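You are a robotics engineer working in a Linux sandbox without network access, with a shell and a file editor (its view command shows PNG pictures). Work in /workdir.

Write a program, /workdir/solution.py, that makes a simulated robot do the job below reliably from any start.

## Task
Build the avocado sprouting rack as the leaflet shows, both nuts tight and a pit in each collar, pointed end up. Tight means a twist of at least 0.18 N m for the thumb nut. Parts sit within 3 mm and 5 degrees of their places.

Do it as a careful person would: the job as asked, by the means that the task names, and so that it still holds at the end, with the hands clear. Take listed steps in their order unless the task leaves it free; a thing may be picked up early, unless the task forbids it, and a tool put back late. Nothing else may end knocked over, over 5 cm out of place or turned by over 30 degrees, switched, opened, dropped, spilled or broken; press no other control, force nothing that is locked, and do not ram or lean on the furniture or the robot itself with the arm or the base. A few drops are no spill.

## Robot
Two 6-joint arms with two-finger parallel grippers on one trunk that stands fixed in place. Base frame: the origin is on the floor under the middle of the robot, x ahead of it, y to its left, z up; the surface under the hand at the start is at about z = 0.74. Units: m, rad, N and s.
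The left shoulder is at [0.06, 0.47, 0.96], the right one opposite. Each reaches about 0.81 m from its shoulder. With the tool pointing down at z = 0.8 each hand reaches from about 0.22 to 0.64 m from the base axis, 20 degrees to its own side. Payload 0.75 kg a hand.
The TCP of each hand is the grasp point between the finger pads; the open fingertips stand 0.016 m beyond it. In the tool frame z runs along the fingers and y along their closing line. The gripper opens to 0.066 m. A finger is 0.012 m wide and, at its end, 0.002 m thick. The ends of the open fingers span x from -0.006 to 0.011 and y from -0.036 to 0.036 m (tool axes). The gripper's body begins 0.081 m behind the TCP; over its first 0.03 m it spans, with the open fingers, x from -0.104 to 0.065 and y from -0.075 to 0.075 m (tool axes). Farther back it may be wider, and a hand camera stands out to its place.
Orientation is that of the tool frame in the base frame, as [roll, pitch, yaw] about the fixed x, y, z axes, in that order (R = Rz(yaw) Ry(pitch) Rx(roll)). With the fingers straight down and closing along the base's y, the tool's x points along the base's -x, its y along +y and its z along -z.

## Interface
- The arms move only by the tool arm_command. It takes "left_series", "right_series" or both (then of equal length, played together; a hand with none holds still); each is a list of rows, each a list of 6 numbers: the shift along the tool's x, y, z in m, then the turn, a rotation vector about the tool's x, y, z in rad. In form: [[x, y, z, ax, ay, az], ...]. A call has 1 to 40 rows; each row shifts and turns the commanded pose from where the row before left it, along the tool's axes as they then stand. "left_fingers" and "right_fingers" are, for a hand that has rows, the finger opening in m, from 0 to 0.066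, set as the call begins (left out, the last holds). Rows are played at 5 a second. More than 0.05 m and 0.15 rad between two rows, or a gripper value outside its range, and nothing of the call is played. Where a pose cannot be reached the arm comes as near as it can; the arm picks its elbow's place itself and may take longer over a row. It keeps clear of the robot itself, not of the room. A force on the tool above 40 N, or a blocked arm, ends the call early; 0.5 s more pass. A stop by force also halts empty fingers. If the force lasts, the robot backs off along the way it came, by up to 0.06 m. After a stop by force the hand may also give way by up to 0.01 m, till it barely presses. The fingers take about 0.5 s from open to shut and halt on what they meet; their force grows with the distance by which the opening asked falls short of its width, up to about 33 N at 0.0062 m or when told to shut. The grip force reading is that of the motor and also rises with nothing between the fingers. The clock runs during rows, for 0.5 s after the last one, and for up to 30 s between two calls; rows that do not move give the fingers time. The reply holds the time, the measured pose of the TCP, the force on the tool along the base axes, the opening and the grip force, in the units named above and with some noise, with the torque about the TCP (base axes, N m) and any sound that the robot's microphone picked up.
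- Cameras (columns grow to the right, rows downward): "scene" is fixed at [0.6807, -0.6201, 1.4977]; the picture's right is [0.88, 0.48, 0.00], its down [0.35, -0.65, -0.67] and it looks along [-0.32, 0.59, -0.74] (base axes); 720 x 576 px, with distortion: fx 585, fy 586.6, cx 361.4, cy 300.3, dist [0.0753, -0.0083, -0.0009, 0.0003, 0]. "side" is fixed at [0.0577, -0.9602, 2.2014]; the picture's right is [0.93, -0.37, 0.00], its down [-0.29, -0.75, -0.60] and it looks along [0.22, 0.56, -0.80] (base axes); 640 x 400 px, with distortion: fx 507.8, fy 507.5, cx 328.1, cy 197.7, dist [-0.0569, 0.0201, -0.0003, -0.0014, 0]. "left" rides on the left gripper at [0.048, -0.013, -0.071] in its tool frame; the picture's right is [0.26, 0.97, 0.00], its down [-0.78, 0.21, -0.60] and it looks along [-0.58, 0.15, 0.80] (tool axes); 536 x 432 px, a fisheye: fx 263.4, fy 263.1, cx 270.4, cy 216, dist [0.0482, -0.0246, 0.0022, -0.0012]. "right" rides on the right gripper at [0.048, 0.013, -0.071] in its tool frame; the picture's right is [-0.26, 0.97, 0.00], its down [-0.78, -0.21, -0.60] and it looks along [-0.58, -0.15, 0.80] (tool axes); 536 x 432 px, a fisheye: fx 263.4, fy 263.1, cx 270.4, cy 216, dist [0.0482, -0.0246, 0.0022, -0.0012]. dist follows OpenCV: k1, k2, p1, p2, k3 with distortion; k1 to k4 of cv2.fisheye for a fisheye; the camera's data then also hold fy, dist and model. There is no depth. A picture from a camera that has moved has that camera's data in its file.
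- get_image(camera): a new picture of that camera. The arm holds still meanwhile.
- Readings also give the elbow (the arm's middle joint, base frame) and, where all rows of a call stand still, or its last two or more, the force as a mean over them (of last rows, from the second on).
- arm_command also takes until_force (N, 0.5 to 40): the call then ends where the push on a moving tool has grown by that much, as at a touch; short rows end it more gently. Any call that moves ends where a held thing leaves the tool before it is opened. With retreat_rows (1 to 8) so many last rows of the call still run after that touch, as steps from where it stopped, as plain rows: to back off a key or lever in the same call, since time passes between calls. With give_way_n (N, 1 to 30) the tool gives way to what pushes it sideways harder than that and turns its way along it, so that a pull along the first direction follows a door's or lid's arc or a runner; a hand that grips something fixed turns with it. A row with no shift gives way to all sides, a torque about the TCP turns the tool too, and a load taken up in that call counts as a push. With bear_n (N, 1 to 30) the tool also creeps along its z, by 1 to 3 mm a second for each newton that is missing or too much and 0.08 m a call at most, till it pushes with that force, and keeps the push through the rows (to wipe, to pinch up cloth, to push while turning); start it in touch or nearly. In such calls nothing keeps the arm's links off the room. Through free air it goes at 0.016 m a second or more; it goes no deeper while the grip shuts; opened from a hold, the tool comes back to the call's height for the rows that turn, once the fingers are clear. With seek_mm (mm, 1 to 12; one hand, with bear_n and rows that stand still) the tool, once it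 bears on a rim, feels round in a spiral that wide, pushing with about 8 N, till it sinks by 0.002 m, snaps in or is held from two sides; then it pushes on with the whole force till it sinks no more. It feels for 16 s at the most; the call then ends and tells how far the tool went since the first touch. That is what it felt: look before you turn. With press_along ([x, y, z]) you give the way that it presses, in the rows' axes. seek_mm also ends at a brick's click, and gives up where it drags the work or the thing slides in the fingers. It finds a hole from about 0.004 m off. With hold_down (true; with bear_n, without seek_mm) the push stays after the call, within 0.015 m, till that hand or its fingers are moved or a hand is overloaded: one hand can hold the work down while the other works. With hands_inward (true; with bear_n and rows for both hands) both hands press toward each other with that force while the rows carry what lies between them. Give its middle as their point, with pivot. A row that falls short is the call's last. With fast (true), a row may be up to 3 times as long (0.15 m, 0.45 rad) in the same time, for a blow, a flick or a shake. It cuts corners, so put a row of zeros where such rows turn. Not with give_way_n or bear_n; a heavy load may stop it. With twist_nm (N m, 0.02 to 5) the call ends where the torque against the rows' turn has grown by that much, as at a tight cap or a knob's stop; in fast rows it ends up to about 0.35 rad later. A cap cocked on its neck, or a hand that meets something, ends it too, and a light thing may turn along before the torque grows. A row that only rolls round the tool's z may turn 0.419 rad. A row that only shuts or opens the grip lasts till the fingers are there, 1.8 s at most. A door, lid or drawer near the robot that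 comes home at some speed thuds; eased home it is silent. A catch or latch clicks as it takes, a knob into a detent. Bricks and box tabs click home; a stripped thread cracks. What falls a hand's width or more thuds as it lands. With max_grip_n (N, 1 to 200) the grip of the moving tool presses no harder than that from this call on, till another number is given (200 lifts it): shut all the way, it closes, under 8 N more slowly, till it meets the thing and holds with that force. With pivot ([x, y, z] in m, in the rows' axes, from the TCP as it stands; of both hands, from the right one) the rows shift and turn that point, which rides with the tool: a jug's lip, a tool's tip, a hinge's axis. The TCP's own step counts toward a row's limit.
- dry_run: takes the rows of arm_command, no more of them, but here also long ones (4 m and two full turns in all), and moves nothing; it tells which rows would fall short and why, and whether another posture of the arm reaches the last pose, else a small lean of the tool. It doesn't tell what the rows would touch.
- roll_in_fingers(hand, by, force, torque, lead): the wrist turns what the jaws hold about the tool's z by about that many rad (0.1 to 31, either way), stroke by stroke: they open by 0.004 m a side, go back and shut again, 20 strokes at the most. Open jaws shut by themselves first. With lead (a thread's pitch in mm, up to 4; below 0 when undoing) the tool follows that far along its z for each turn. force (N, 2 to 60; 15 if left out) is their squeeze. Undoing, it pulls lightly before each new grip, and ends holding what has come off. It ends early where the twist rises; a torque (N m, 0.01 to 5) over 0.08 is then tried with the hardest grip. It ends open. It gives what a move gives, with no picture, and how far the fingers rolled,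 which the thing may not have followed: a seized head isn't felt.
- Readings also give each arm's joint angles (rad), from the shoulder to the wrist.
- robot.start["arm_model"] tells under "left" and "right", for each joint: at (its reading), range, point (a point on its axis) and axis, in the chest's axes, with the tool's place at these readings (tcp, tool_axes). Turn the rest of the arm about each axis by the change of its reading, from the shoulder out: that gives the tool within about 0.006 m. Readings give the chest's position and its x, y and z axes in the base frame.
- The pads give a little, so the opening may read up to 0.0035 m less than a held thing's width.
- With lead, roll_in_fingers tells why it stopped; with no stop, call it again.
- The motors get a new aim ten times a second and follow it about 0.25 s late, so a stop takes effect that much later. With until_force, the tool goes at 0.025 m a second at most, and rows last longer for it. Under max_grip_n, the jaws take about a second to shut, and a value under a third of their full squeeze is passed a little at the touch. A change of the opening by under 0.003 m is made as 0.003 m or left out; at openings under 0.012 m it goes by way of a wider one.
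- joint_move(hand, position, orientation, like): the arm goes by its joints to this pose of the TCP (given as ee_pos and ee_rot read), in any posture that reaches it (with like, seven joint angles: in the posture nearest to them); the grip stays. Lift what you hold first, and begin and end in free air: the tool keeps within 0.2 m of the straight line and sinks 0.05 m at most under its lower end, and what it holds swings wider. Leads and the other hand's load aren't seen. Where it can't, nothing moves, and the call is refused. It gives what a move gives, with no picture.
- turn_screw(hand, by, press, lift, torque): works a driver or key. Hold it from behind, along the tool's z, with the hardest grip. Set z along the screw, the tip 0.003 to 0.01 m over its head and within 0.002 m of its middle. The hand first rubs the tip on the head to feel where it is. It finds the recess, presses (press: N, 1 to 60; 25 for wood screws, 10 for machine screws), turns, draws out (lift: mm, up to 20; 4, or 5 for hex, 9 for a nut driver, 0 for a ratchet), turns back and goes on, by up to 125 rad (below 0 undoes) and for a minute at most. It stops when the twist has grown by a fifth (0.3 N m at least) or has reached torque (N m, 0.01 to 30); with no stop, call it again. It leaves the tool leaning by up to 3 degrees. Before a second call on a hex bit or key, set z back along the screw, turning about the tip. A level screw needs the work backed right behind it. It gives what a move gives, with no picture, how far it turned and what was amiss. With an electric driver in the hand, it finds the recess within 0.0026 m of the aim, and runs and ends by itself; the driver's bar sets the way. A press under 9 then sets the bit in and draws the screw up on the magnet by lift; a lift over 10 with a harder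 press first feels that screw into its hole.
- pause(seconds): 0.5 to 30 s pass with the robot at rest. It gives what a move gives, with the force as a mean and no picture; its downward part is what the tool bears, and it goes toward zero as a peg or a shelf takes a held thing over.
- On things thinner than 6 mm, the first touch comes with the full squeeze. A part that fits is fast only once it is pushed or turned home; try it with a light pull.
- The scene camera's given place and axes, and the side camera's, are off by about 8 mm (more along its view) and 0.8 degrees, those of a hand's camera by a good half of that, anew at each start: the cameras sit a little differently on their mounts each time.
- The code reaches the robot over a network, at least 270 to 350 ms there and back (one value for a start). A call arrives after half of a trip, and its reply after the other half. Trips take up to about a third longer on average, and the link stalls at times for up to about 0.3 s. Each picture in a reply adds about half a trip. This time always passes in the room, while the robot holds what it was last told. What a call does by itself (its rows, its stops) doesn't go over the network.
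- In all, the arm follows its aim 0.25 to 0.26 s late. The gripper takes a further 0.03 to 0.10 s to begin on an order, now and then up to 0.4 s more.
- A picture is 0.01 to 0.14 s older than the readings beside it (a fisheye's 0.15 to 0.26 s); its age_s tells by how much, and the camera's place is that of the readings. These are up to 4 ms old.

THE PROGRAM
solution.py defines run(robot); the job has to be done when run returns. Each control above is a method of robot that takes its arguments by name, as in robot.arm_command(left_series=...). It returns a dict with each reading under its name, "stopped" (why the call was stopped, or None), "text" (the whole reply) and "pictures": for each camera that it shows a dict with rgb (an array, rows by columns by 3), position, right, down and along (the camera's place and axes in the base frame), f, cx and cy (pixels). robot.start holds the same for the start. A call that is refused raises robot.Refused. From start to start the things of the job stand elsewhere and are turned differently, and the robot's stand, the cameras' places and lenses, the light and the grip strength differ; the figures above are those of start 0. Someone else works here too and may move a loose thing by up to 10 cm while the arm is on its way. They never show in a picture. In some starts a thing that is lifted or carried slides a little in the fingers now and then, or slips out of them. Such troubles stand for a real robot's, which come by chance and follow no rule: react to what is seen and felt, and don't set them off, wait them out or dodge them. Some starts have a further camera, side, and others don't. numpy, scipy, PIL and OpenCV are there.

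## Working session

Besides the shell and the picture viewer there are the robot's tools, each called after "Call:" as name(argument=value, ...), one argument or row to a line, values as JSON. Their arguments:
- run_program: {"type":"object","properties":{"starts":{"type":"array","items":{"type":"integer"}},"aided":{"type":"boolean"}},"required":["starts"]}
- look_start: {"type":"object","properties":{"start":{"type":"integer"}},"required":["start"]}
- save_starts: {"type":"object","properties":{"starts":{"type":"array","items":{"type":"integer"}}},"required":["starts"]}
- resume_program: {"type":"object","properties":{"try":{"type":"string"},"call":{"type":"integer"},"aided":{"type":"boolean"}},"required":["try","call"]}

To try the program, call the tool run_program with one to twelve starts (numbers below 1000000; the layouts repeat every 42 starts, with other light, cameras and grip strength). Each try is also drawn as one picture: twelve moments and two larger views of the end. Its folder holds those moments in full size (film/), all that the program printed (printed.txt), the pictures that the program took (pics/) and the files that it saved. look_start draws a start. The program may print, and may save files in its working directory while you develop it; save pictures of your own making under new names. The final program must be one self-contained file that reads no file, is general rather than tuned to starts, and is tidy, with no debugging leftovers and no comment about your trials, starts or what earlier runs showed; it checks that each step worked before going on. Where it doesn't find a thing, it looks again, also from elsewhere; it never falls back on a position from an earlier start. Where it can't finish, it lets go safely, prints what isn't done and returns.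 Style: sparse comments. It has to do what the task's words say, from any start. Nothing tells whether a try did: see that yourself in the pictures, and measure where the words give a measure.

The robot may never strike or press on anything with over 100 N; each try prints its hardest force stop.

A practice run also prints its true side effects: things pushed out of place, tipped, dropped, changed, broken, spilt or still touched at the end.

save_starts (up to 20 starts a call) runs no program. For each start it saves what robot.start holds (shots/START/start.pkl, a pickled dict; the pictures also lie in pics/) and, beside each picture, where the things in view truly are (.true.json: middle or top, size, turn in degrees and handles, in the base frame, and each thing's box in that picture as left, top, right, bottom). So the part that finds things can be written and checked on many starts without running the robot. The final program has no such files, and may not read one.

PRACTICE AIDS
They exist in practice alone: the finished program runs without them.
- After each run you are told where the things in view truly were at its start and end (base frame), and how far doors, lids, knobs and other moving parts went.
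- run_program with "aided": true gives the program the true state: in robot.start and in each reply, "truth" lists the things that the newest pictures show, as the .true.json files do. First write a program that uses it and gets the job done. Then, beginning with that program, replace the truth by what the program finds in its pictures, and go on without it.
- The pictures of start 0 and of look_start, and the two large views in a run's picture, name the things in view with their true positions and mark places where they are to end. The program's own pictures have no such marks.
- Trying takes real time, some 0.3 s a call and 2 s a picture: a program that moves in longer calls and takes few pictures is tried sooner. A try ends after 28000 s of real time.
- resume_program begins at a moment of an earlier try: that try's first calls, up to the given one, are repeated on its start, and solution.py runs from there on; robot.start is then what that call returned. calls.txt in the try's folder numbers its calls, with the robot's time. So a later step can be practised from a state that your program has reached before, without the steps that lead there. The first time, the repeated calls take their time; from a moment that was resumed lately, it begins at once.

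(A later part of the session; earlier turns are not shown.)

```bash
cd /workdir; cat src/i_scene.py src/j_plan.py
```

```text
# ---------------------------------------------------------------- the scene

PARTS = {"base": 1, "rail": 1, **dict.fromkeys(COLLARS, 1), "pit": 4, "vase": 4, "post": 2, "nut": 2}
SURE, FAIR = 0.68, 0.56
THREAD, PITCH = 6 * MM, 1 * MM

# In mm and degrees: how deep a part goes in, how true it is aimed, its play, and how far off it may be found to sit.
Fit = collections.namedtuple("Fit", "depth aim play off lean")
FITS = {POST: Fit(15, 0.7, 0.8, 4.5, 4), RAIL: Fit(21, 0.8, 0.8, 4.5, 4), NUT: Fit(4, 0.7, 1, 4.5, 15),
        VASE: Fit(77, 0.9, 0.6, 3.2, 4), COLLAR: Fit(8, 1, 1.5, 3, 4), PIT: Fit(2, 0.6, 1, 3, 4)}


class Seat:
    """Where a part goes in the rack, as a point (in mm) of each part that bears it."""

    def __init__(self, kind, anchors, thing=None):
        self.kind, self.anchors, self.thing = kind, anchors, thing
        self.fit = FITS.get(SHAPES[kind])
        self.tries, self.run, self.tight = 0, 0.0, False

    @property
    def supports(self):
        return [seat.thing for seat in self.anchors]

    @property
    def foot(self):
        return next(iter(self.anchors)).foot if self.anchors else self.thing

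    @property
    def pose(self):
        points = [(seat.thing or seat).pose @ (np.array(point) * MM) for seat, point in self.anchors.items()]
        along = self.foot.pose.R.T @ (points[-1] - points[0])
        yaw = np.arctan2(along[1], along[0]) if norm(along) > 0.1 else 0
        return Pose(np.mean(points, 0) - UP * min(self.run, THREAD), self.foot.pose.R @ rot_z(yaw))

    @property
    def done(self):
        return self.thing is not None and (self.tight or self.kind != "nut")

    def holds(self, thing, share=1.0):
        """Whether a part sits here, within a share of what is allowed; after many tries a little more will do."""
        off, share = (self.pose.inv @ thing.middle - thing.shape.box.mean(0)) / MM, share + 0.1 * max(self.tries - 2, 0)
        height = max(off[2], 0) if thing.shape is NUT else abs(off[2])
        return max(norm(off[:2]), height) < self.fit.off * share and (self.pose.inv @ thing.pose).lean < self.fit.lean * share * DEG

    def take(self, thing):
        lower = (self.pose.p - thing.pose.p)[2]
        if thing.shape is NUT and abs(lower) > 2.5 * MM:
            self.run = np.clip(min(self.run, THREAD) + lower, 0, THREAD)
        if thing.shape is not PIT:
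            thing.pose = Pose([*thing.middle[:2], self.pose.p[2]], self.pose.R)
        self.thing, thing.seat = thing, self

    def clear(self):
        self.thing.seat = None
        self.thing, self.run, self.tight = None, 0.0, False


class Spot:
    """A place on the table where a part waits for the other hand, or for a better hold."""

    supports, fit = (), Fit(0, 3, 0, 0, 0)

    def __init__(self, pose):
        self.pose, self.tries = pose, 0


def leaflet(base):
    """The rack's seats in the order of the leaflet's steps."""
    foot = Seat("base", {}, base)
    posts = [Seat("post", {foot: (x, 0, 7.3)}) for x in SOCKETS]
    rail = Seat("rail", {post: (0, 0, 75.6) for post in posts})
    nuts = [Seat("nut", {post: (0, 0, 93.1)}) for post in posts]
    vases = [Seat("vase", {foot: (x, 0, 16.7), rail: (x, 0, -66.2)}) for x in SLOTS]
    collars = [Seat(colour, {vase: (0, 0, 102.9)}) for colour, vase in zip(COLLARS, vases)]
    pits = [Seat("pit", {collars[i]: (0, 0, 8.5)}) for i in (1, 2, 0, 3)]
    return [*posts, rail, *nuts, *vases, *collars, *pits]


def standing(thing, scale=1):
    """How far a thing that stands still may be from where it is thought to be."""
    if thing.shape is BASE:
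        return spread(0.02, 0.005)
    if thing.seat:
        play, top = thing.seat.fit.play, UP * thing.shape.height
        return spread([play, play, 0.2], [0.02, 0.02, 0.3]) if thing.shape is RAIL else spread([play, play, 0.2], [0.3, 0.3, 1.5], lever=-top)
    tilt, yaw = (0.1, 0.8) if thing.shape is RAIL else (0.3, 1.5)
    return spread([2.5 * scale, 2.5 * scale, 0.7], [tilt, tilt, yaw * scale], lever=thing.pose.p - thing.middle)


def let_go(thing):
    """How far a thing may be from where it was set down."""
    return spread([1.5, 1.5, 2], 3, lever=thing.pose.p - thing.middle)


class Scene:
    """What is known about the table: its height and bare places, the parts, and whatever else stands on it."""

    def __init__(self):
        self.things, self.table, self.clutter, self.bare = [], TABLE, None, None
        self.lost = [Thing(kind, SHAPES[kind], None) for kind, count in PARTS.items() for _ in range(count)]
        self.base, self.home, self.up = self.lost[0], None, UP

    @property
    def rack(self):
        return [self.base] + [thing for thing in self.things if thing.seat]

    def of(self, kind):
        return [thing for thing in self.things if thing.kind == kind]

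    def bears(self, thing):
        return any(other.seat and thing in other.seat.supports for other in self.things)

    def lose(self, thing):
        say('   lost', thing.kind, (thing.pose.p / MM).round(), round(thing.support, 2), thing.seen, round(thing.tint, 2))  # dev
        if thing.seat:
            thing.seat.clear()
        if thing in self.things:
            self.things.remove(thing)
            self.lost.append(thing)

    def carry(self, change):
        for thing in self.rack:
            thing.pose = change @ thing.pose

    def rebase(self, pose):
        """Puts the base, with all that stands in it, flat on the table at a new place."""
        self.home = Pose(pose.p, turn(np.cross(UP, self.up)) @ rot_z(pose.yaw))
        self.carry(self.home.change_from(self.base.pose))

    def discover(self, views, least, kinds=PARTS):
        """Finds lost things; the farther from where one was last, the better it has to fit."""
        def merit(thing, fit):
            return fit.merit - (0.6 * min(norm(fit.middle - thing.middle), 0.2) if thing.pose else 0)

        fallen = self.bare is not None
        for kind in kinds:
            lost = [thing for thing in self.lost if thing.kind == kind]
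            if not lost:
                continue
            heights = self.table + np.array([4, 21])[:1 + (fallen and kind != "base")] * MM
            fits = find(kind, len(lost) + 3, heights, fallen, views, self.things)
            fits += [fit for thing in lost if thing.pose for fit in verify(thing, 0.5 if thing.shape in (BASE, RAIL) else 4, views, self.things)]
            fits = [fit for fit in fits if fit.tint > 0.15 and fit.hull[:, 2].min() > self.table - 0.008]
            for thing, fit in sorted(itertools.product(lost, fits), key=lambda pair: -merit(*pair)):
                if thing in self.lost and merit(thing, fit) > least and not overlaps(fit, self.things):
                    if fallen: say('   found', kind, (fit.pose.p / MM).round(), round(fit.pose.lean / DEG), round(fit.support, 2), round(fit.tint, 2), sorted((round(merit(thing, f), 2) for f in fits), reverse=True)[:6])  # dev
                    thing.support, thing.tint, thing.seen = fit.support, fit.tint, fit.seen  # dev
                    if thing is self.base and fallen:
                        self.rebase(fit.pose)
                    else:
                        thing.pose = fit.pose
                    self.lost.remove(thing)
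                    self.things.append(thing)

    def map(self, views, landmarks):
        """Takes the table's height and slope from the parts, and notes what else stands on it."""
        rows = [np.array([t.pose.p for t in self.things if t.shape is shape]).reshape(-1, 3) for shape in (COLLAR, PIT)]
        x, _, z = np.vstack([row - row.sum(0) / max(len(row), 1) for row in rows]).T
        self.up = unit(np.cross([1, 0, x @ z / (x @ x + 0.01)], self.base.pose.R[:, 0]))
        self.up, self.table = self.up * np.sign(self.up[2]), self.base.pose.p[2] - 0.3 * MM
        self.rebase(self.base.pose)
        for a, b in itertools.combinations([post.pose.p for post in self.of("post")], 2):
            if abs(norm(b - a) - 0.08) < 4 * MM and min(a[2], b[2]) > self.table + 6 * MM:
                self.things.append(Thing("holder", HOLDER, upright((a + b) / 2, np.arctan2(*(b - a)[1::-1]))))
        apart = np.min([t.shape.distance(t.pose.inv @ landmarks, holes=False) for t in self.things], 0) > 0.015
        high = landmarks[apart & (landmarks[:, 2] > self.table + 0.025) & (landmarks[:, 0] > 0.35)]
        self.clutter = KDTree(high[KDTree(high).query(high, 4)[0][:, -1] < 0.04])
        bare = cv2.blur(likeness("table", grid(*BENCH, self.table), views), (3, 3)) > 0.35
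        self.bare = cv2.distanceTransform(np.pad(np.uint8(bare), 1), cv2.DIST_L2, 5)[1:-1, 1:-1] * CELL

    def align(self, views, pivot):
        """Shifts the rack to where the first view shows it, and the other views till they agree."""
        for view in views:
            first = view is views[0]
            rack = Sketch([thing for thing in self.rack if thing.shape is not VASE], pivot, view, self.things)
            root = spread([2.5, 2.5, 1.5], [0.02, 0.02, 0.5]) if first else spread(3, 0.4)
            if first:
                rack.pose = self.home.change_from(self.base.pose) @ rack.pose
            search(rack, [view], root)
            refine({rack: root}, [view])
            change = rack.pose.change_from(Pose(pivot))
            say(f'      align {rack.support:.2f}/{rack.seen}', ((change @ pivot - pivot) / MM).round(1), (turn_of(change.R) / DEG).round(1), ((self.base.pose.p - self.home.p) / MM).round(1))  # dev
            if rack.seen >= 40 and rack.support > 0.42:
                if first:
                    self.carry(change)
                    self.home = self.home.plus(0.2 * self.base.pose.minus(self.home))
                else:
                    view.pose = change.inv @ view.pose

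    def fit(self, roots, views):
        """Updates those of the things that the pictures show; seated ones are sought round their seats."""
        before, views = {thing: thing.pose for thing in roots}, [copy.copy(view) for view in views]
        for thing, root in roots.items():
            if thing.seat:
                thing.pose = thing.seat.pose
            search(thing, views, root, self.things)
        refine(roots, views, self.things)
        for thing in roots:
            thing.tint = tint(thing, views, self.things)
        show(roots, before, views, self.things)  # dev
        for thing in roots:
            if not thing.present or thing is self.base:
                thing.pose = before[thing]

    def locate(self, thing, roots, views, supports=()):
        """Fits a thing and what bears it, over ever wider spreads till the fit is good; False where it is not there."""
        if supports or thing in self.rack:
            views = [copy.copy(view) for view in views]
            self.align(views, thing.middle)
        start, best = thing.pose, (0, None)
        for root in roots:
            thing.pose = start
            self.fit({**{support: standing(support) for support in supports}, thing: root}, views)
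            if thing.present and thing.support > best[0] + 0.04:
                best = thing.support, thing.pose, thing.seen, thing.tint
            if best[0] > 0.56:
                break
        if best[1]:
            thing.support, thing.pose, thing.seen, thing.tint = best
        return bool(best[1])

    def review(self, things, views):
        """Takes things for lost that pictures ought to show and don't, and for loose where they sit askew."""
        for thing in things:
            close, seat = [view for view in nearest(views, thing.middle, 4) if norm(view.pose.p - thing.middle) < 0.35], thing.seat
            if len(close) >= 2:
                found = self.locate(thing, [let_go(thing) if seat else standing(thing)], close, seat.supports if seat else ())
                if seat: report('  review', thing, seat)  # dev
                if thing.gone:
                    self.lose(thing)
                elif seat and found and seat.holds(thing):
                    seat.take(thing)
                elif seat and found and thing.shape is not NUT:
                    seat.clear()

    def clearance(self, points, room=0, without=(), also=()):
        """The least distance, up to 4 cm, from points to anything, lost things at their last places included."""
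        gap = np.minimum(points[:, 2] - self.table, 0.04)
        if self.clutter is not None:
            gap = np.minimum(gap, self.clutter.query(points, distance_upper_bound=0.06)[0] - 0.015)
        for thing in [t for t in self.things + self.lost if t.pose and t not in without] + list(also):
            local = thing.pose.inv @ points
            near = (abs(local - np.clip(local, *thing.shape.box)) < 0.04).all(1)
            if near.any():
                gap[near] = np.minimum(gap[near], thing.shape.distance(local[near]))
        return (gap - room).min()

    def spots(self, thing, R, count):
        """Bare places for a thing that is turned so, as close as can be to both shoulders."""
        def free(place):
            foot = (outline + place) * [1, 1, 0] + UP * (self.table + 0.01)
            cells = np.clip((foot[:, :2] - BENCH[0]) / CELL + 0.5, 0, np.array(self.bare.shape) - 1).astype(int)
            return self.bare[tuple(cells.T)].min() > 0.018 and all(t.distance(foot).min() > 0.025 for t in self.things if t is not thing)

        outline, places = resting(thing.shape, R, 0 * UP) @ thing.shape.hull, grid(*BENCH, self.table)[::3, ::3][self.bare[::3, ::3] > 0.028]
        far = np.max([norm(places - shoulder(hand)) for hand in SIDE], 0)
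        found = []
        for place in places[np.argsort(np.maximum(far, 0.6) + 0.2 * abs(places[:, 0] - 0.35) + 0.1 * abs(places[:, 1]))]:
            if len(found) < count and all(norm(place - other) > 0.04 for other in found) and free(place):
                found.append(place)
        return [Spot(resting(thing.shape, R, place)) for place in found]


# ---------------------------------------------------------------- planning

REACH = 0.595
PAD = np.array([3.2, 0, 10.7]) * MM
NEVER = 1e3
NUT_OPENING = 0.042

Grip = collections.namedtuple("Grip", "height force ways")
GRIPS = {POST: Grip(42, 200, 4), RAIL: Grip(9.5, 200, 1), NUT: Grip(15, 15, 24), VASE: Grip(96, 15, 24),
         COLLAR: Grip(17, 15, 24), PIT: Grip(22, 15, 24)}


def holds(shape, more=False):
    """Tool poses in a part's frame, one of each kind that its symmetry tells apart; more serve in tight places or after a fall."""
    height, tilts = GRIPS[shape].height * MM, (0, 10, 20, 25, 30, 35, 40, 45, 50)
    if shape is RAIL:
        places = itertools.product((-146, -66, 0, 66, 146), (-90, 90), np.arange(0, 51, 2.5) if more else tilts)
        return [tool_pose([x * MM, 0, height], heading * DEG, tilt * DEG) @ Pose(-PAD) for x, heading, tilt in places]
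    ways = [(height, tilt) for tilt in tilts]
    if more:
        ways += [(shape.inside[:, 2].mean(), s * tilt) for s in (1, -1) for tilt in (15, 30, 40, 45, 50, 70, 90, 110, 130, 135, 140, 165)]
    return [tool_pose(UP * z, 0, tilt * DEG) @ Pose(-PAD) for z, tilt in ways]


def span(shape, hold):
    """A part's width between the pads."""
    across = np.arange(-33, 33.1, 0.5) * MM
    distance = shape.distance(hold @ (PAD + across[:, None] * [0, 1, 0]), holes=shape is RAIL)
    return np.ptp(across[distance < max(distance.min(), 0) + 0.3 * MM])


def opening(width):
    return min(round(width / MM) + 16, 66) * MM


def strain(hand, pose):
    """The cost of an arm's posture: stretched, near a joint's end, or with a straight wrist."""
    q = inverse(hand, pose)
    reach = norm(pose.p - pose.R[:, 2] * HAND - shoulder(hand))
    if q is None or reach > REACH:
        return NEVER
    room = min(*(q - Q_LOW), *(Q_HIGH - q))
    return NEVER if room < 0 else (max(reach - 0.56, 0) / 0.025) ** 2 + (max(0.4 - room, 0) / 0.23) ** 2 + 0.04 * q[5] ** 2


def forearm(hand, q):
    return Thing("arm", LIMB, Pose(chain(hand, q)[1][2], rot_z(q[0]) @ rot_y(q[1] + q[2])))


def within_reach(hand, pose):
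    """The pose, drawn towards the shoulder as far as the arm's length asks."""
    wrist = pose.p - pose.R[:, 2] * HAND - shoulder(hand)
    beyond = norm(wrist[:2]) - np.sqrt(max((REACH + 2 * MM) ** 2 - wrist[2] ** 2, 0))
    return pose.shifted(-unit(wrist * [1, 1, 0]) * max(beyond, 0))


class Planner:
    def __init__(self, scene):
        self.scene, self.tried = scene, []

    def effort(self, hand, pose):
        """The cost of a pose: its strain, and its likeness to poses that ended in trouble."""
        likenesses = (np.exp(-(norm(pose.p - t.p) / 0.06) ** 2 - (3 - (pose.R * t.R).sum()) / 0.1) for t in self.tried)
        return strain(hand, pose) + sum(likenesses)

    def best_turn(self, hand, thing, pose, hold, lift):
        """The cheapest of the turns about its axis with which a hold reaches a part at a pose, and its cost."""
        turns = [upright((0, 0, 0), a) for a in np.linspace(0, 2 * np.pi, GRIPS[thing.shape].ways, endpoint=False)]
        tools = [pose @ turned @ hold for turned in turns]
        costs = [max(self.effort(hand, tool), strain(hand, tool.shifted(UP * lift))) + ((np.pi - tool.lean) / 0.6) ** 2
                 + (tool.R[2, 1] / 0.15) ** 2 if tool.lean > 2.1 else NEVER for tool in tools]
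        best = (NEVER, None)
        for i in np.argsort(costs):
            if costs[i] >= min(best[0], 20):
                break
            bulk = gripper(round(opening(span(thing.shape, hold)) / MM))
            gap = self.scene.clearance(tools[i] @ bulk.points, bulk.room, [thing])
            if gap > 1.2 * MM:
                best = min(best, (costs[i] + 3 * (max(0.012 - gap, 0) / 0.008) ** 2, turns[i]), key=lambda b: b[0])
        return best

    def delivery(self, hand, thing, hold, stops):
        """The cost of the best stop for a part that is held so, the stop, and the part's turn there."""
        best = (NEVER, None, None)
        for onward, stop in sorted(stops, key=lambda s: s[0]):
            if onward < best[0]:
                cost, turned = self.best_turn(hand, thing, stop.pose, hold, stop.fit.depth * MM + 0.012)
                lopsided = (norm(hold @ PAD * [1, 1, 0]) / 0.08) ** 2 * bool(stop.supports)
                best = min(best, (cost + lopsided + onward, stop, turned), key=lambda b: b[0])
        return best

    def ways(self, thing, stops, more):
        """Each hand and hold with the cost of the way on, the cheapest first."""
        ways = [(self.delivery(hand, thing, hold, stops)[0], hand, hold) for hand in SIDE for hold in holds(thing.shape, more)]
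        return sorted(ways, key=lambda way: way[0])

    def pick(self, thing, pose, ways):
        """The cost of the best way from a pose on, its hand, and the hand's pose in the part's frame."""
        best = (NEVER, None, None)
        for onward, hand, hold in ways:
            if onward < best[0]:
                cost, turned = self.best_turn(hand, thing, pose, hold, 0.025)
                best = min(best, (cost + onward, hand, turned and turned @ hold), key=lambda b: b[0])
        return best

    def stops(self, thing, seat, more):
        """The seat, and places to stand a part or to lay it down on the way, each with the cost of the way on."""
        stops = [(0, seat)]
        stages = [([seat.pose.R], 4, more and thing.shape is RAIL)] + [(on_side(30), 2, True)] * (more and thing.shape is not RAIL)
        for turns, count, odd in stages:
            ways = self.ways(thing, stops, odd)
            spots = [spot for R in turns for spot in self.scene.spots(thing, R, count)]
            stops += [stop for stop in ((4 + self.pick(thing, spot.pose, ways)[0], spot) for spot in spots) if stop[0] < NEVER]
        return stops

    def plan(self, things, seat):
        """Which of some parts to take to a seat, the hand and its hold, and the stops on the way."""
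        for more, thing in itertools.product((False, True), sorted(things, key=lambda t: norm(t.pose.p - seat.pose.p))):
            if more or thing.pose.lean < 0.35:
                stops = self.stops(thing, seat, more)
                cost, hand, hold = self.pick(thing, thing.pose, self.ways(thing, stops, more))
                if hand:
                    say(f'pick {thing.kind} by {hand} cost {cost:.1f} tilt {180 - hold.lean / DEG:.0f} heading {(thing.pose @ hold).yaw / DEG % 360 - 180:.0f} lean {thing.pose.lean / DEG:.0f}')  # dev
                    return thing, hand, hold, stops
        raise Failed(f"no hand can bring a {name(seat.kind)} to its place" if things else f"a {name(seat.kind)} is missing")

    def onward(self, arm, seat, direct):
        """Stops that a hand can get to with what it holds; at worst places to put it down as it hangs."""
        for more in (False, True):
            stops = self.stops(arm.held, seat, more)[not direct:]
            if self.delivery(arm.hand, arm.held, arm.hold, stops)[1]:
                return stops
        return [(0, spot) for a in range(0, 360, 45) for spot in self.scene.spots(arm.held, rot_z(a * DEG) @ arm.held.pose.R, 3)]

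    def stroke(self, nut):
        """The hand that can turn a nut farthest at a time, its hold, and the headings of one clockwise stroke."""
        best, bulk = (0, None), gripper(round(NUT_OPENING / MM))
        for hand, hold in itertools.product(SIDE, holds(NUT)):
            def free(heading):
                tool = upright(nut.pose.p, heading) @ hold
                return strain(hand, tool) < 2.5 and self.scene.clearance(tool @ bulk.points, bulk.room, [nut]) > 2 * MM

            ahead, steps = np.arctan2(*(nut.pose.p - shoulder(hand))[1::-1]), np.arange(0, 135, 5) * DEG
            headings = [*itertools.takewhile(free, ahead + steps)][::-1] + [*itertools.takewhile(free, ahead - steps)][1:]
            best = max(best, (len(headings) * hold.lean ** 3, hand, hold, headings), key=lambda b: b[0])
        if best[1] is None or len(best[3]) < 6:
            raise Failed("no hand can turn the nut")
        return best[1:]

    def route(self, arm, goal, others):
        """Joint angles that lead out, up, across and in to a pose, and by how much they fall short of the room wanted."""
        points, room = arm.bulk()

        def gap(q):
            at = np.vstack([arm.errors.tool(q) @ points, forearm(arm.hand, q).pose @ LIMB.points[::5]])
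            return self.scene.clearance(at, np.r_[room, np.zeros(len(at) - len(room))], [arm.held], others)

        @functools.cache
        def leg(pose, level, way):
            aside = (0 * UP, -0.08 * pose.R[:, 2], 0.12 * unit((shoulder(arm.hand) - pose.p) * [1, 1, 0]))[way]
            out = pose.shifted(aside)
            rise = max(self.scene.table + level - (out @ points)[:, 2].min(), 0)
            poses = [pose.shifted(aside * share) for share in np.linspace(0, 1, 5 * bool(way), endpoint=False)]
            poses += [out.shifted(UP * z) for z in np.linspace(0, rise, 1 + int(rise / 0.02 + 0.9))]
            path = [arm.errors.joints(within_reach(arm.hand, p), None) for p in poses]
            if any(q is None for q in path) or abs(np.diff(path, axis=0)).max(initial=0) > 1:
                return NEVER, path
            gaps = np.array([gap(q) for q in path])
            wanted = np.minimum(0.016, gaps[0] + 3 * MM * np.arange(len(path))) - 2 * MM
            return (wanted - gaps).max() + (NEVER if gaps.min() < min(gaps[0] - MM, MM) else 0), path

        start, best = arm.pose, (0.012, None)
        near = norm(goal.p - start.p) < 0.03 and norm(goal.minus(start)[3:]) < 0.2
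        ways = [(0, 0)] if arm.held else sorted(itertools.product(range(3), repeat=2), key=sum)
        for (out, into), level in itertools.product(ways, (0, 0.135, 0.16, 0.19, 0.22, 0.26, 0.1, 0.07)[0 if near else 1:]):
            (short, first), (shorter, last) = leg(start, level, out), leg(goal, level, into)
            if max(short, shorter) < best[0]:
                first = [arm.q] + first[1:]
                across = np.linspace(first[-1], last[-1], 2 + int(abs(first[-1] - last[-1]) @ [12, 9, 7, 4, 4, 4]))[1:-1]
                short = max(short, shorter, *((0.004 if near else 0.014) - gap(q) for q in across))
                best = min(best, (short, [*first[1:], *across, *last[::-1]]), key=lambda b: b[0])
                if short < best[0] + 1e-9: told = (level, out, into)  # dev
                if short < MM:
                    break
        if best[1] is None:
            raise NoWay(f"the {arm.hand} hand finds no free way")
        say(f'    route {arm.hand} level {told[0]} slack {-best[0] / MM:.0f} rows {len(best[1])} ways {told[1:]}')  # dev
        return best

    def viewpoint(self, arm, points, subjects=(), others=(), eyes=(), slope=30):
        """The way to where a hand camera sees points from close by, and across the lines from other eyes."""
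        mount, centre, options = arm.errors.mount, points.mean(0), []
        for dip, droop in itertools.product((15, 30, 45, 60), (-15, 0, 15)):
            level = tool_pose((0, 0, 0), 0, (54 - dip + droop) * DEG).R
            aim = np.arctan2(*(level @ mount.R[:, 2])[1::-1])
            for bearing, distance in itertools.product(np.arange(0, 360, 20) * DEG, (0.15, 0.18, 0.22, 0.28)):
                sight, R = rot_z(bearing) @ rot_y(dip * DEG)[:, 0], rot_z(bearing - aim) @ level
                pose = Pose(centre - distance * sight - R @ mount.p, R)
                alike = sum((sight @ unit(centre - eye)) ** 2 for eye in eyes)
                cost = self.effort(arm.hand, pose) + distance / 0.05 + ((dip - slope) / 20) ** 2 + abs(droop) / 40 + 4 * alike
                options.append((cost, pose))
        best, bulk = (NEVER, None), gripper(66)
        blocks = [thing for thing in self.scene.things if thing not in subjects] + list(others[:1])
        for cost, pose in sorted(options, key=lambda o: o[0]):
            if cost >= best[0]:
                break
            if self.scene.clearance(pose @ bulk.points, bulk.room, also=others) > 0.018:
                cost += 10 * np.any([thing.hides(points, pose @ mount.p) for thing in blocks], 0).mean()
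                if cost < best[0]:
                    with contextlib.suppress(NoWay):
                        short, path = self.route(arm, pose, others)
                        best = min(best, (cost + max(short - MM, 0) / MM, path), key=lambda b: b[0])
        if best[1] is None:
            raise NoWay(f"the {arm.hand} hand finds no place to look from")
        return best[1]
```

```bash
cd /workdir; cat src/k_job.py
```

```text
# ---------------------------------------------------------------- the job

# Tool poses (x, y towards the own side, z, heading, tilt) from which each hand surveys the table.
SURVEY = [(0.33, 0.17, 1.0, 0, 0), (0.33, 0.36, 0.98, 0, 0), (0.4, 0.42, 0.97, 50, 15), (0.52, 0.36, 0.98, -40, 10),
          (0.52, 0.25, 0.97, 10, 30), (0.4, 0.22, 0.96, 90, 0), (0.42, 0.1, 0.96, 120, 5), (0.45, 0.02, 0.95, 50, 35),
          (0.36, 0.0, 0.95, 10, 20), (0.34, 0.08, 0.95, -45, 0), (0.3, 0.2, 0.95, -90, 0), (0.3, 0.3, 0.95, -20, 25),
          (0.3, 0.28, 1.05, 40, -20), (0.45, 0.33, 0.95, 150, 0), (0.4, 0.15, 0.94, 70, 40), (0.34, 0.33, 1.0, 30, 0)]
TIGHT = 0.28
STEPS, TROUBLES = 150, 25


def lookouts(hand, swing=0):
    return [within_reach(hand, tool_pose([x, -SIDE[hand] * y, z], SIDE[hand] * (heading + swing) * DEG, tilt * DEG))
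            for x, y, z, heading, tilt in SURVEY]


def ring(pose, radius, z=0.0):
    a = np.arange(8) * np.pi / 4
    return pose @ np.c_[radius * np.cos(a), radius * np.sin(a), np.full(8, z)]


class Job:
    def __init__(self, robot):
        self.rig, self.scene = Rig(robot), Scene()
        self.arms, self.planner, self.seats = self.rig.arms, Planner(self.scene), leaflet(self.scene.base)
        self.focus, self.stop, self.troubles, self.inspected = np.array([0.45, 0, TABLE]), None, 0, False

    def other(self, arm):
        return self.arms[OTHER[arm.hand]]

    def is_loose(self, thing):
        return thing in self.scene.things and thing not in self.scene.rack and all(arm.held is not thing for arm in self.arms.values())

    def travel(self, arm, goal):
        try:
            path = self.planner.route(arm, goal, self.other(arm).limbs)[1]
        except NoWay:
            self.planner.tried.append(goal)
            raise
        arm.follow(path, fingers=None if arm.held else OPEN)

    def park(self, arm):
        home = tool_pose([0.3, -0.38 * SIDE[arm.hand], 1.02], 0)
        if not arm.held and norm(home.minus(arm.pose)) > 0.03:
            self.travel(arm, home)

    # ------------------------------------------------------------ looking

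    def look(self, arm):
        return View(self.rig.picture(arm.hand), arm)

    def tour(self, arm, poses):
        views = []
        self.park(self.other(arm))
        for pose in poses:
            with contextlib.suppress(NoWay):
                self.travel(arm, pose)
                views.append(self.look(arm))
        return views

    def survey(self):
        """Calibrates the arms and finds all parts, looking from other angles while some are missing."""
        views = []
        for arm in self.arms.values():
            arm.move(tool_pose([*arm.pose.p[:2], max(1.02, arm.pose.p[2])], 0))
        for swing in (0, -25, 25):
            latest = [view for hand, arm in self.arms.items() for view in self.tour(arm, lookouts(hand, swing + 5 * self.troubles))]
            views += latest
            landmarks = Calibration(views, {hand: arm.errors for hand, arm in self.arms.items()}).points
            for hand, arm in self.arms.items():
                own = [view for view in views if view.hand == hand]
                arm.white = table_colour(own)
                for view in own:
                    view.white = arm.white
            self.scene.discover(latest, FAIR if swing else SURE)
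            if not self.scene.lost:
                break
        if self.scene.base in self.scene.lost:
            raise Failed("the base is missing")
        self.scene.map(views, landmarks)

    def look_again(self):
        """Checks the parts round the place of a trouble, and searches ever farther for those that are gone."""
        def remoteness(option):
            offset = (option[1] @ option[0].errors.mount).inv @ self.focus
            return norm(offset) + 0.4 * norm(unit(offset) - unit(np.array([0, -0.3, 1])))

        scene, views, swing = self.scene, [], (self.troubles % 3 - 1) * 20
        options = sorted(((arm, pose) for arm in self.arms.values() if not arm.held for pose in lookouts(arm.hand, swing)), key=remoteness)
        for batch, least in ((options[:5], SURE), (options[5:12], SURE), (options[12:], FAIR)):
            for arm in self.arms.values():
                poses = [pose for owner, pose in batch if owner is arm]
                views += self.tour(arm, poses) if poses else []
            scene.review(scene.of("base"), views)
            scene.discover(views, least, ["base"])
            if scene.of("base"):
                tops = [t for t in scene.things if t.kind in PARTS and (self.is_loose(t) or t.seat and not scene.bears(t))]
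                scene.review([t for t in tops if norm((t.middle - self.focus)[:2]) < 0.15], views)
                scene.discover(views, least)
            if not scene.lost:
                break

    def measure(self, arm, stop, watcher=None):
        """Finds how the held part sits in the fingers and where its seat is; False where the part is not made out."""
        if not arm.holding:
            raise Slipped(f"the {name(arm.held.kind)} has left the fingers")
        views = [self.look(a) for a in (arm, watcher) if a]
        thing, tool = arm.held, arm.errors.tool(views[0].q)
        thing.pose = tool @ arm.hold.inv
        roots = [spread([1.5 * s, 0.6, 1.5 * s], [0.8, 2 * s, 0.8], tool.R, thing.pose.p - tool @ PAD) for s in (1, 2.5, 6)]
        found = self.scene.locate(thing, roots, views, stop.supports)
        arm.hold = thing.pose.inv @ tool
        for support in stop.supports:
            if support.gone:
                raise Missing(support)
        return found

    def watch(self, arm, seat, goal):
        """Brings the free hand to where it sees the part go in, if there is such a place."""
        thing, watcher, depth, place = arm.held, self.other(arm), seat.fit.depth * MM, seat.pose
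        others = [Thing("hand", gripper(66), goal(z)) for z in (depth + 0.005, 0, 0.04, 0.08)] + arm.limbs
        eyes = [goal(depth) @ arm.errors.mount.p]
        if thing.shape is RAIL:
            place, eyes = place @ Pose([-np.sign(arm.hold.p[0] + SIDE[arm.hand] * MM) * SOCKETS[1] * MM, 0, 0]), []
        points = np.vstack([ring(place, min(thing.shape.box[1, 1], 0.02), depth + z) for z in (2 * MM, 0.02)])
        with contextlib.suppress(NoWay):
            watcher.follow(self.planner.viewpoint(watcher, points, [thing, *seat.supports], others, eyes, 15 if thing.shape is PIT else 30))
            return watcher

    def inspect(self):
        """Looks at the finished rack from several sides: all that could still shift shows in the pits."""
        pits, views = self.scene.of("pit"), []
        for arm in self.arms.values():
            self.park(self.other(arm))
            pair, eyes = sorted(pits, key=lambda pit: norm(pit.pose.p - shoulder(arm.hand)))[:2], []
            points = np.vstack([ring(pit.pose, 0.015, 0.025) for pit in pair])
            with contextlib.suppress(NoWay):
                for _ in range(2):
                    arm.follow(self.planner.viewpoint(arm, points, pair, self.other(arm).limbs, eyes, 15))
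                    views.append(self.look(arm))
                    eyes.append(views[-1].pose.p)
        self.scene.review(pits, views)
        self.inspected = True

    # ------------------------------------------------------------ taking and setting down

    def reach(self, arm, thing, hold):
        """Brings the open fingers down round a part."""
        self.focus, tool = thing.pose.p, thing.pose @ hold
        above = thing.hull[:, 2].max() + 0.022 - (tool @ TIP)[2]
        self.park(self.other(arm))
        self.travel(arm, within_reach(arm.hand, tool.shifted(UP * above)))
        roots = [standing(thing, scale) for scale in ((1,) if thing.seat else (1, 3))]
        if not self.scene.locate(thing, roots, [self.look(arm)]) and (thing.gone or not thing.seat):
            raise Missing(thing)
        tool = thing.pose @ hold
        close = within_reach(arm.hand, tool.shifted(UP * (above - 0.015)))
        arm.move(close, 0.01, fingers=opening(span(thing.shape, hold)))
        arm.settle(close, 2 * MM, tries=3)
        arm.move(tool.shifted(UP * 2 * MM), 0.008)
        arm.settle(tool.shifted(UP * MM), 0.9 * MM, tries=5)

    def grip(self, arm, thing, hold, force):
        arm.fingers(0, 6, max_grip_n=force)
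        say('    shut', arm.width, arm.reading('grip_force'))  # dev
        if abs(arm.width - span(thing.shape, hold)) > 5 * MM:
            raise Missing(thing)

    def pick(self, arm, thing, hold):
        self.reach(arm, thing, hold)
        self.grip(arm, thing, hold, GRIPS[thing.shape].force)
        off = (arm.pose.inv @ (thing.pose @ hold @ PAD))[1]
        arm.held, arm.hold, self.stop = thing, thing.pose.inv @ arm.pose @ Pose([0, off, 0]), None
        self.lift(arm)

    def lift(self, arm):
        """Draws the held part straight up till it is free."""
        heights = np.arange(0.025, 0.11, 0.01)
        free = (z for z in heights if self.scene.clearance(arm.held.hull + UP * z, without=[arm.held]) > 4 * MM)
        arm.rise(next(free, heights[0]), 0.005)

    def deliver(self, arm, stops):
        """Sets the held part down at the best of the stops, and looks how it has come to stand."""
        thing, planned = arm.held, arm.hold
        cost, stop, turned = self.planner.delivery(arm.hand, thing, planned, stops)
        if stop is None:
            raise Failed(f"the {name(thing.kind)} cannot be set down as it is held")
        say(f'  deliver {thing.kind} by {arm.hand} to', (stop.pose.p / MM).round(), f'cost {cost:.1f}', 'seat' if stop.supports else f'spot lean {stop.pose.lean / DEG:.0f}')  # dev

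        def goal(height):
            return (stop.pose @ turned @ arm.hold).shifted(UP * height)

        self.focus, self.stop, self.inspected = stop.pose.p, stop, False
        stop.tries += 1
        self.park(self.other(arm))
        self.travel(arm, within_reach(arm.hand, goal(max(stop.fit.depth * MM + 0.012, 0.036 * bool(stop.supports)))))
        watcher = self.watch(arm, stop, goal) if stop.supports else None
        if not self.measure(arm, stop, watcher) and stop.supports:
            raise Missing(thing)
        if norm(arm.hold.minus(planned) * ([1] * 3 + [0.08] * 3)) > 0.011:
            return say('   slid', arm.hold.minus(planned))  # dev
            return
        self.insert(arm, stop, goal, watcher)
        self.release(arm)
        thing.pose = stop.pose @ turned
        found = self.scene.locate(thing, [let_go(thing)], [self.look(a) for a in (arm, watcher) if a], stop.supports)
        report('  placed', thing, stop)  # dev
        if not found:
            raise Missing(thing)

    def insert(self, arm, stop, goal, watcher):
        """Lowers the held part; where it catches, lifts it a little, looks, and aims anew."""
        thing, depth, aim = arm.held, stop.fit.depth * MM, stop.fit.aim * MM
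        feet, level = np.array([[x * MM, 0, 0] for x in (SOCKETS if thing.shape is RAIL else [0])]), depth
        for attempt in range(6):
            if stop.supports:
                arm.move(goal(level + 5 * MM), 0.005)
                arm.settle(goal(level + 5 * MM), 2 * aim, arm.hold.inv @ feet, 3)
                self.measure(arm, stop, watcher)
            astray = rot_z(2.4 * (attempt + 4 * self.troubles))[:, 0] * aim * (attempt > 1)
            arm.settle(goal(level + 3 * MM).shifted(astray), aim, arm.hold.inv @ feet)
            self.sink(arm, goal(0).shifted(astray), level, (0.5 if thing.shape is PIT else 2.5) * MM)
            if not stop.supports:
                return
            self.measure(arm, stop, watcher)
            gap = (stop.pose.inv @ (thing.pose @ feet))[:, 2].max()
            say('    gap', ((thing.pose @ feet - stop.pose @ feet) / MM).round(1).ravel())  # dev
            if gap < (2.3 + 0.15 * attempt) * MM:
                return
            level = depth if gap > depth - 4 * MM else gap
        raise Failed(f"the {name(thing.kind)} does not go in")

    def sink(self, arm, bottom, level, press):
        """Goes down by steps, till the part meets something."""
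        calm = arm.reading("contact_force")[2]
        steps = sorted({h for h in (level - 5 * MM, level - 11 * MM, level - 17 * MM, min(level - 5 * MM, 6 * MM)) if h > 3 * MM})
        for height in steps[::-1] + [-press, -press - 2 * MM]:
            arm.move(bottom.shifted(UP * height), 0.003, free=False)
            left, push = arm.pose @ PAD - bottom @ PAD, arm.reading("contact_force")[2] - calm
            say(f'    sunk to {height / MM:.0f}:', (left / MM).round(1), round(push, 1), arm.reading('contact_force'))  # dev
            if push > 5 or left[2] < 0.3 * MM:
                break
        arm.relax()

    def release(self, arm):
        thing, arm.held = arm.held, None
        arm.fingers(opening(arm.width))
        self.leave(arm, thing)

    def leave(self, arm, thing):
        arm.rise(thing.hull[:, 2].max() + 0.01 - (arm.pose @ TIP)[2], 0.008)
        arm.rise(0.012, fingers=OPEN)

    def tighten(self, seat):
        """Runs a nut down with a light grip that slips at the end, then twists it tight with a hard one."""
        nut = seat.thing
        hand, hold, headings = self.planner.stroke(nut)
        say(f'tighten by {hand} tilt {180 - hold.lean / DEG:.0f} arc {len(headings) * 5 - 5}')  # dev
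        arm, first, arc = self.arms[hand], headings[0], headings[0] - headings[-1]
        pace, snug, twist, unseen = 0.3 if hold.lean > 3.1 else 0.15, False, TIGHT, 0

        def tools(start, end, step, sink=0.0):
            shares = np.linspace(0, 1, 2 + int(abs(end - start) / step))[1:]
            return [upright(nut.pose.p - UP * sink * share, start + (end - start) * share) @ hold for share in shares]

        self.reach(arm, nut, upright((0, 0, 0), first - seat.pose.yaw) @ hold)
        for _ in range(int(9 * 2 * np.pi / arc) + 12):
            hard = snug or seat.run > THREAD + PITCH
            self.grip(arm, nut, hold, 200 if hard else GRIPS[NUT].force)
            angle, calm = min(arc, 0.8) if hard else arc, arm.reading("torque")[2]
            path = tools(first, first - angle, 0.03 if hard else pace, 0.6 * MM + PITCH * angle / (2 * np.pi))
            try:
                arm.trace(path, free=False, fast=not hard, twist_nm=twist if hard else 0.13)
                tight = snug = hard and arm.reading("torque")[2] - calm > TIGHT
                twist = max(twist - 0.02 * hard, 0.21)
            except Twisted:
                tight, snug = hard, True
            except Slipped:
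                tight, snug, unseen = False, False, np.pi
            say('    stroke', hard, tight, arm.reading('torque'), arm.reading('contact_force'), ((arm.pose.inv @ (nut.pose @ hold @ PAD) - PAD) / MM).round(1))  # dev
            arm.fingers(NUT_OPENING)
            arm.rest()
            turned = wrap(first - arc / 2 - (arm.pose @ hold.inv).yaw) + arc / 2
            views = [self.look(arm)] if tight else []
            arm.trace(tools(first - turned, first, pace), fast=True)
            seat.run, unseen = seat.run + PITCH * turned / (2 * np.pi), unseen + turned
            nut.pose = Pose([*nut.pose.p[:2], seat.pose.p[2]], nut.pose.R)
            if snug or unseen > 3:
                self.scene.locate(nut, [spread([1, 1, 1.5 if tight else 0.2], 0.3)], [self.look(arm)] + views)
                say('    height', ((seat.pose.inv @ nut.pose.p) / MM).round(1), round(seat.run / MM, 1))  # dev
                seat.take(nut)
                unseen = 0
            seat.tight = tight and seat.run > THREAD - 2 * MM
            if seat.tight:
                break
            arm.settle(upright(nut.pose.p, first) @ hold, 1.5 * MM, PAD[None], 3)
        self.leave(arm, nut)
        if not seat.tight:
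            raise Failed("the nut does not get tight")

    # ------------------------------------------------------------ the whole job

    def first_open(self):
        """The first seat whose step is not done, after noting the parts that have come to sit in theirs."""
        for seat in self.seats:
            for thing in self.scene.of(seat.kind):
                if not seat.thing and self.is_loose(thing) and seat.holds(thing):
                    seat.take(thing)
            if not seat.done:
                return seat

    def set_down(self, arm, due=None):
        """Gets rid of what a hand still holds: into its seat if that is due, but after two tries onto the table."""
        seat = next(seat for seat in self.seats if seat.kind == arm.held.kind and not seat.thing)
        self.deliver(arm, self.planner.onward(arm, seat, seat is due and seat.tries % 3 != 2))

    def advance(self):
        """Takes the job one leg further; False where it is done."""
        checkpoint(self)  # dev
        if self.scene.bare is None:
            self.survey()
            return True
        if self.scene.base in self.scene.lost:
            raise Missing(self.scene.base)
        seat, holder = self.first_open(), next((arm for arm in self.arms.values() if arm.held), None)
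        if holder:
            self.set_down(holder, seat)
        elif seat and seat.thing:
            self.tighten(seat)
        elif seat:
            thing, hand, hold, stops = self.planner.plan(list(filter(self.is_loose, self.scene.of(seat.kind))), seat)
            self.pick(self.arms[hand], thing, hold)
            self.deliver(self.arms[hand], stops)
        elif not self.inspected:
            self.inspect()
        else:
            return False
        return True

    def free(self, arm):
        """Gets a hand out of touch after a trouble, and notes what it has lost."""
        thing, scene = arm.held, self.scene
        arm.rest()
        if thing:
            arm.fingers(0, 5)
            if not arm.holding:
                floor = self.focus[2] if norm((thing.pose.p - self.focus)[:2]) < 0.015 else scene.table
                arm.held, thing.pose = None, thing.pose.shifted(UP * (floor - thing.hull[:, 2].min()))
                self.focus = thing.pose.p
                scene.lose(thing)
            elif self.stop in self.seats and self.stop.holds(thing, 0.7):
                self.release(arm)
            else:
                self.lift(arm)
        points, room = arm.bulk()
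        if arm.held or scene.clearance(arm.pose @ points, room) < 0.012:
            if not arm.held:
                arm.fingers(arm.width + 0.012 * (0.004 < arm.width and arm.reading("grip_force") > 5))
            arm.rise(max(scene.table + 0.2 - arm.pose.p[2], 0.02), 0.01)

    def recover(self, trouble):
        scene = self.scene
        self.planner.tried += [arm.pose for arm in self.arms.values()]
        for arm in self.arms.values():
            self.free(arm)
        if scene.bare is not None:
            if isinstance(trouble, Missing) and self.is_loose(trouble.thing):
                scene.lose(trouble.thing)
            if not self.seats[2].thing and self.stop in self.seats:
                scene.lose(scene.base)
            self.look_again()

    def build(self):
        trouble = None
        for _ in range(STEPS):
            try:
                if trouble:
                    self.recover(trouble)
                    trouble = None
                if not self.advance():
                    return
            except Failed as failure:
                trouble, self.troubles = failure, self.troubles + 1
                print(f"Trouble: {trouble}.")
                say('TROUBLE', trouble)  # dev
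                if self.troubles == TROUBLES:
                    return

    def wind_up(self):
        """Lets go of everything, draws the hands back, and tells what is not done."""
        for arm in self.arms.values():
            with contextlib.suppress(Failed):
                self.free(arm)
            for _ in range(3):
                with contextlib.suppress(Failed):
                    if arm.held:
                        self.set_down(arm)
        for arm in [*self.arms.values()] * 2:
            with contextlib.suppress(Failed):
                self.park(arm)
        left = [f"a {name(seat.kind)} is not {'tight' if seat.thing else 'in its place'}" for seat in self.seats if not seat.done]
        print(f"Not done: {'; '.join(left)}." if left else "The rack is built.")


def run(robot):
    job = Job(robot)
    try:
        job.build()
    finally:
        job.wind_up()
```

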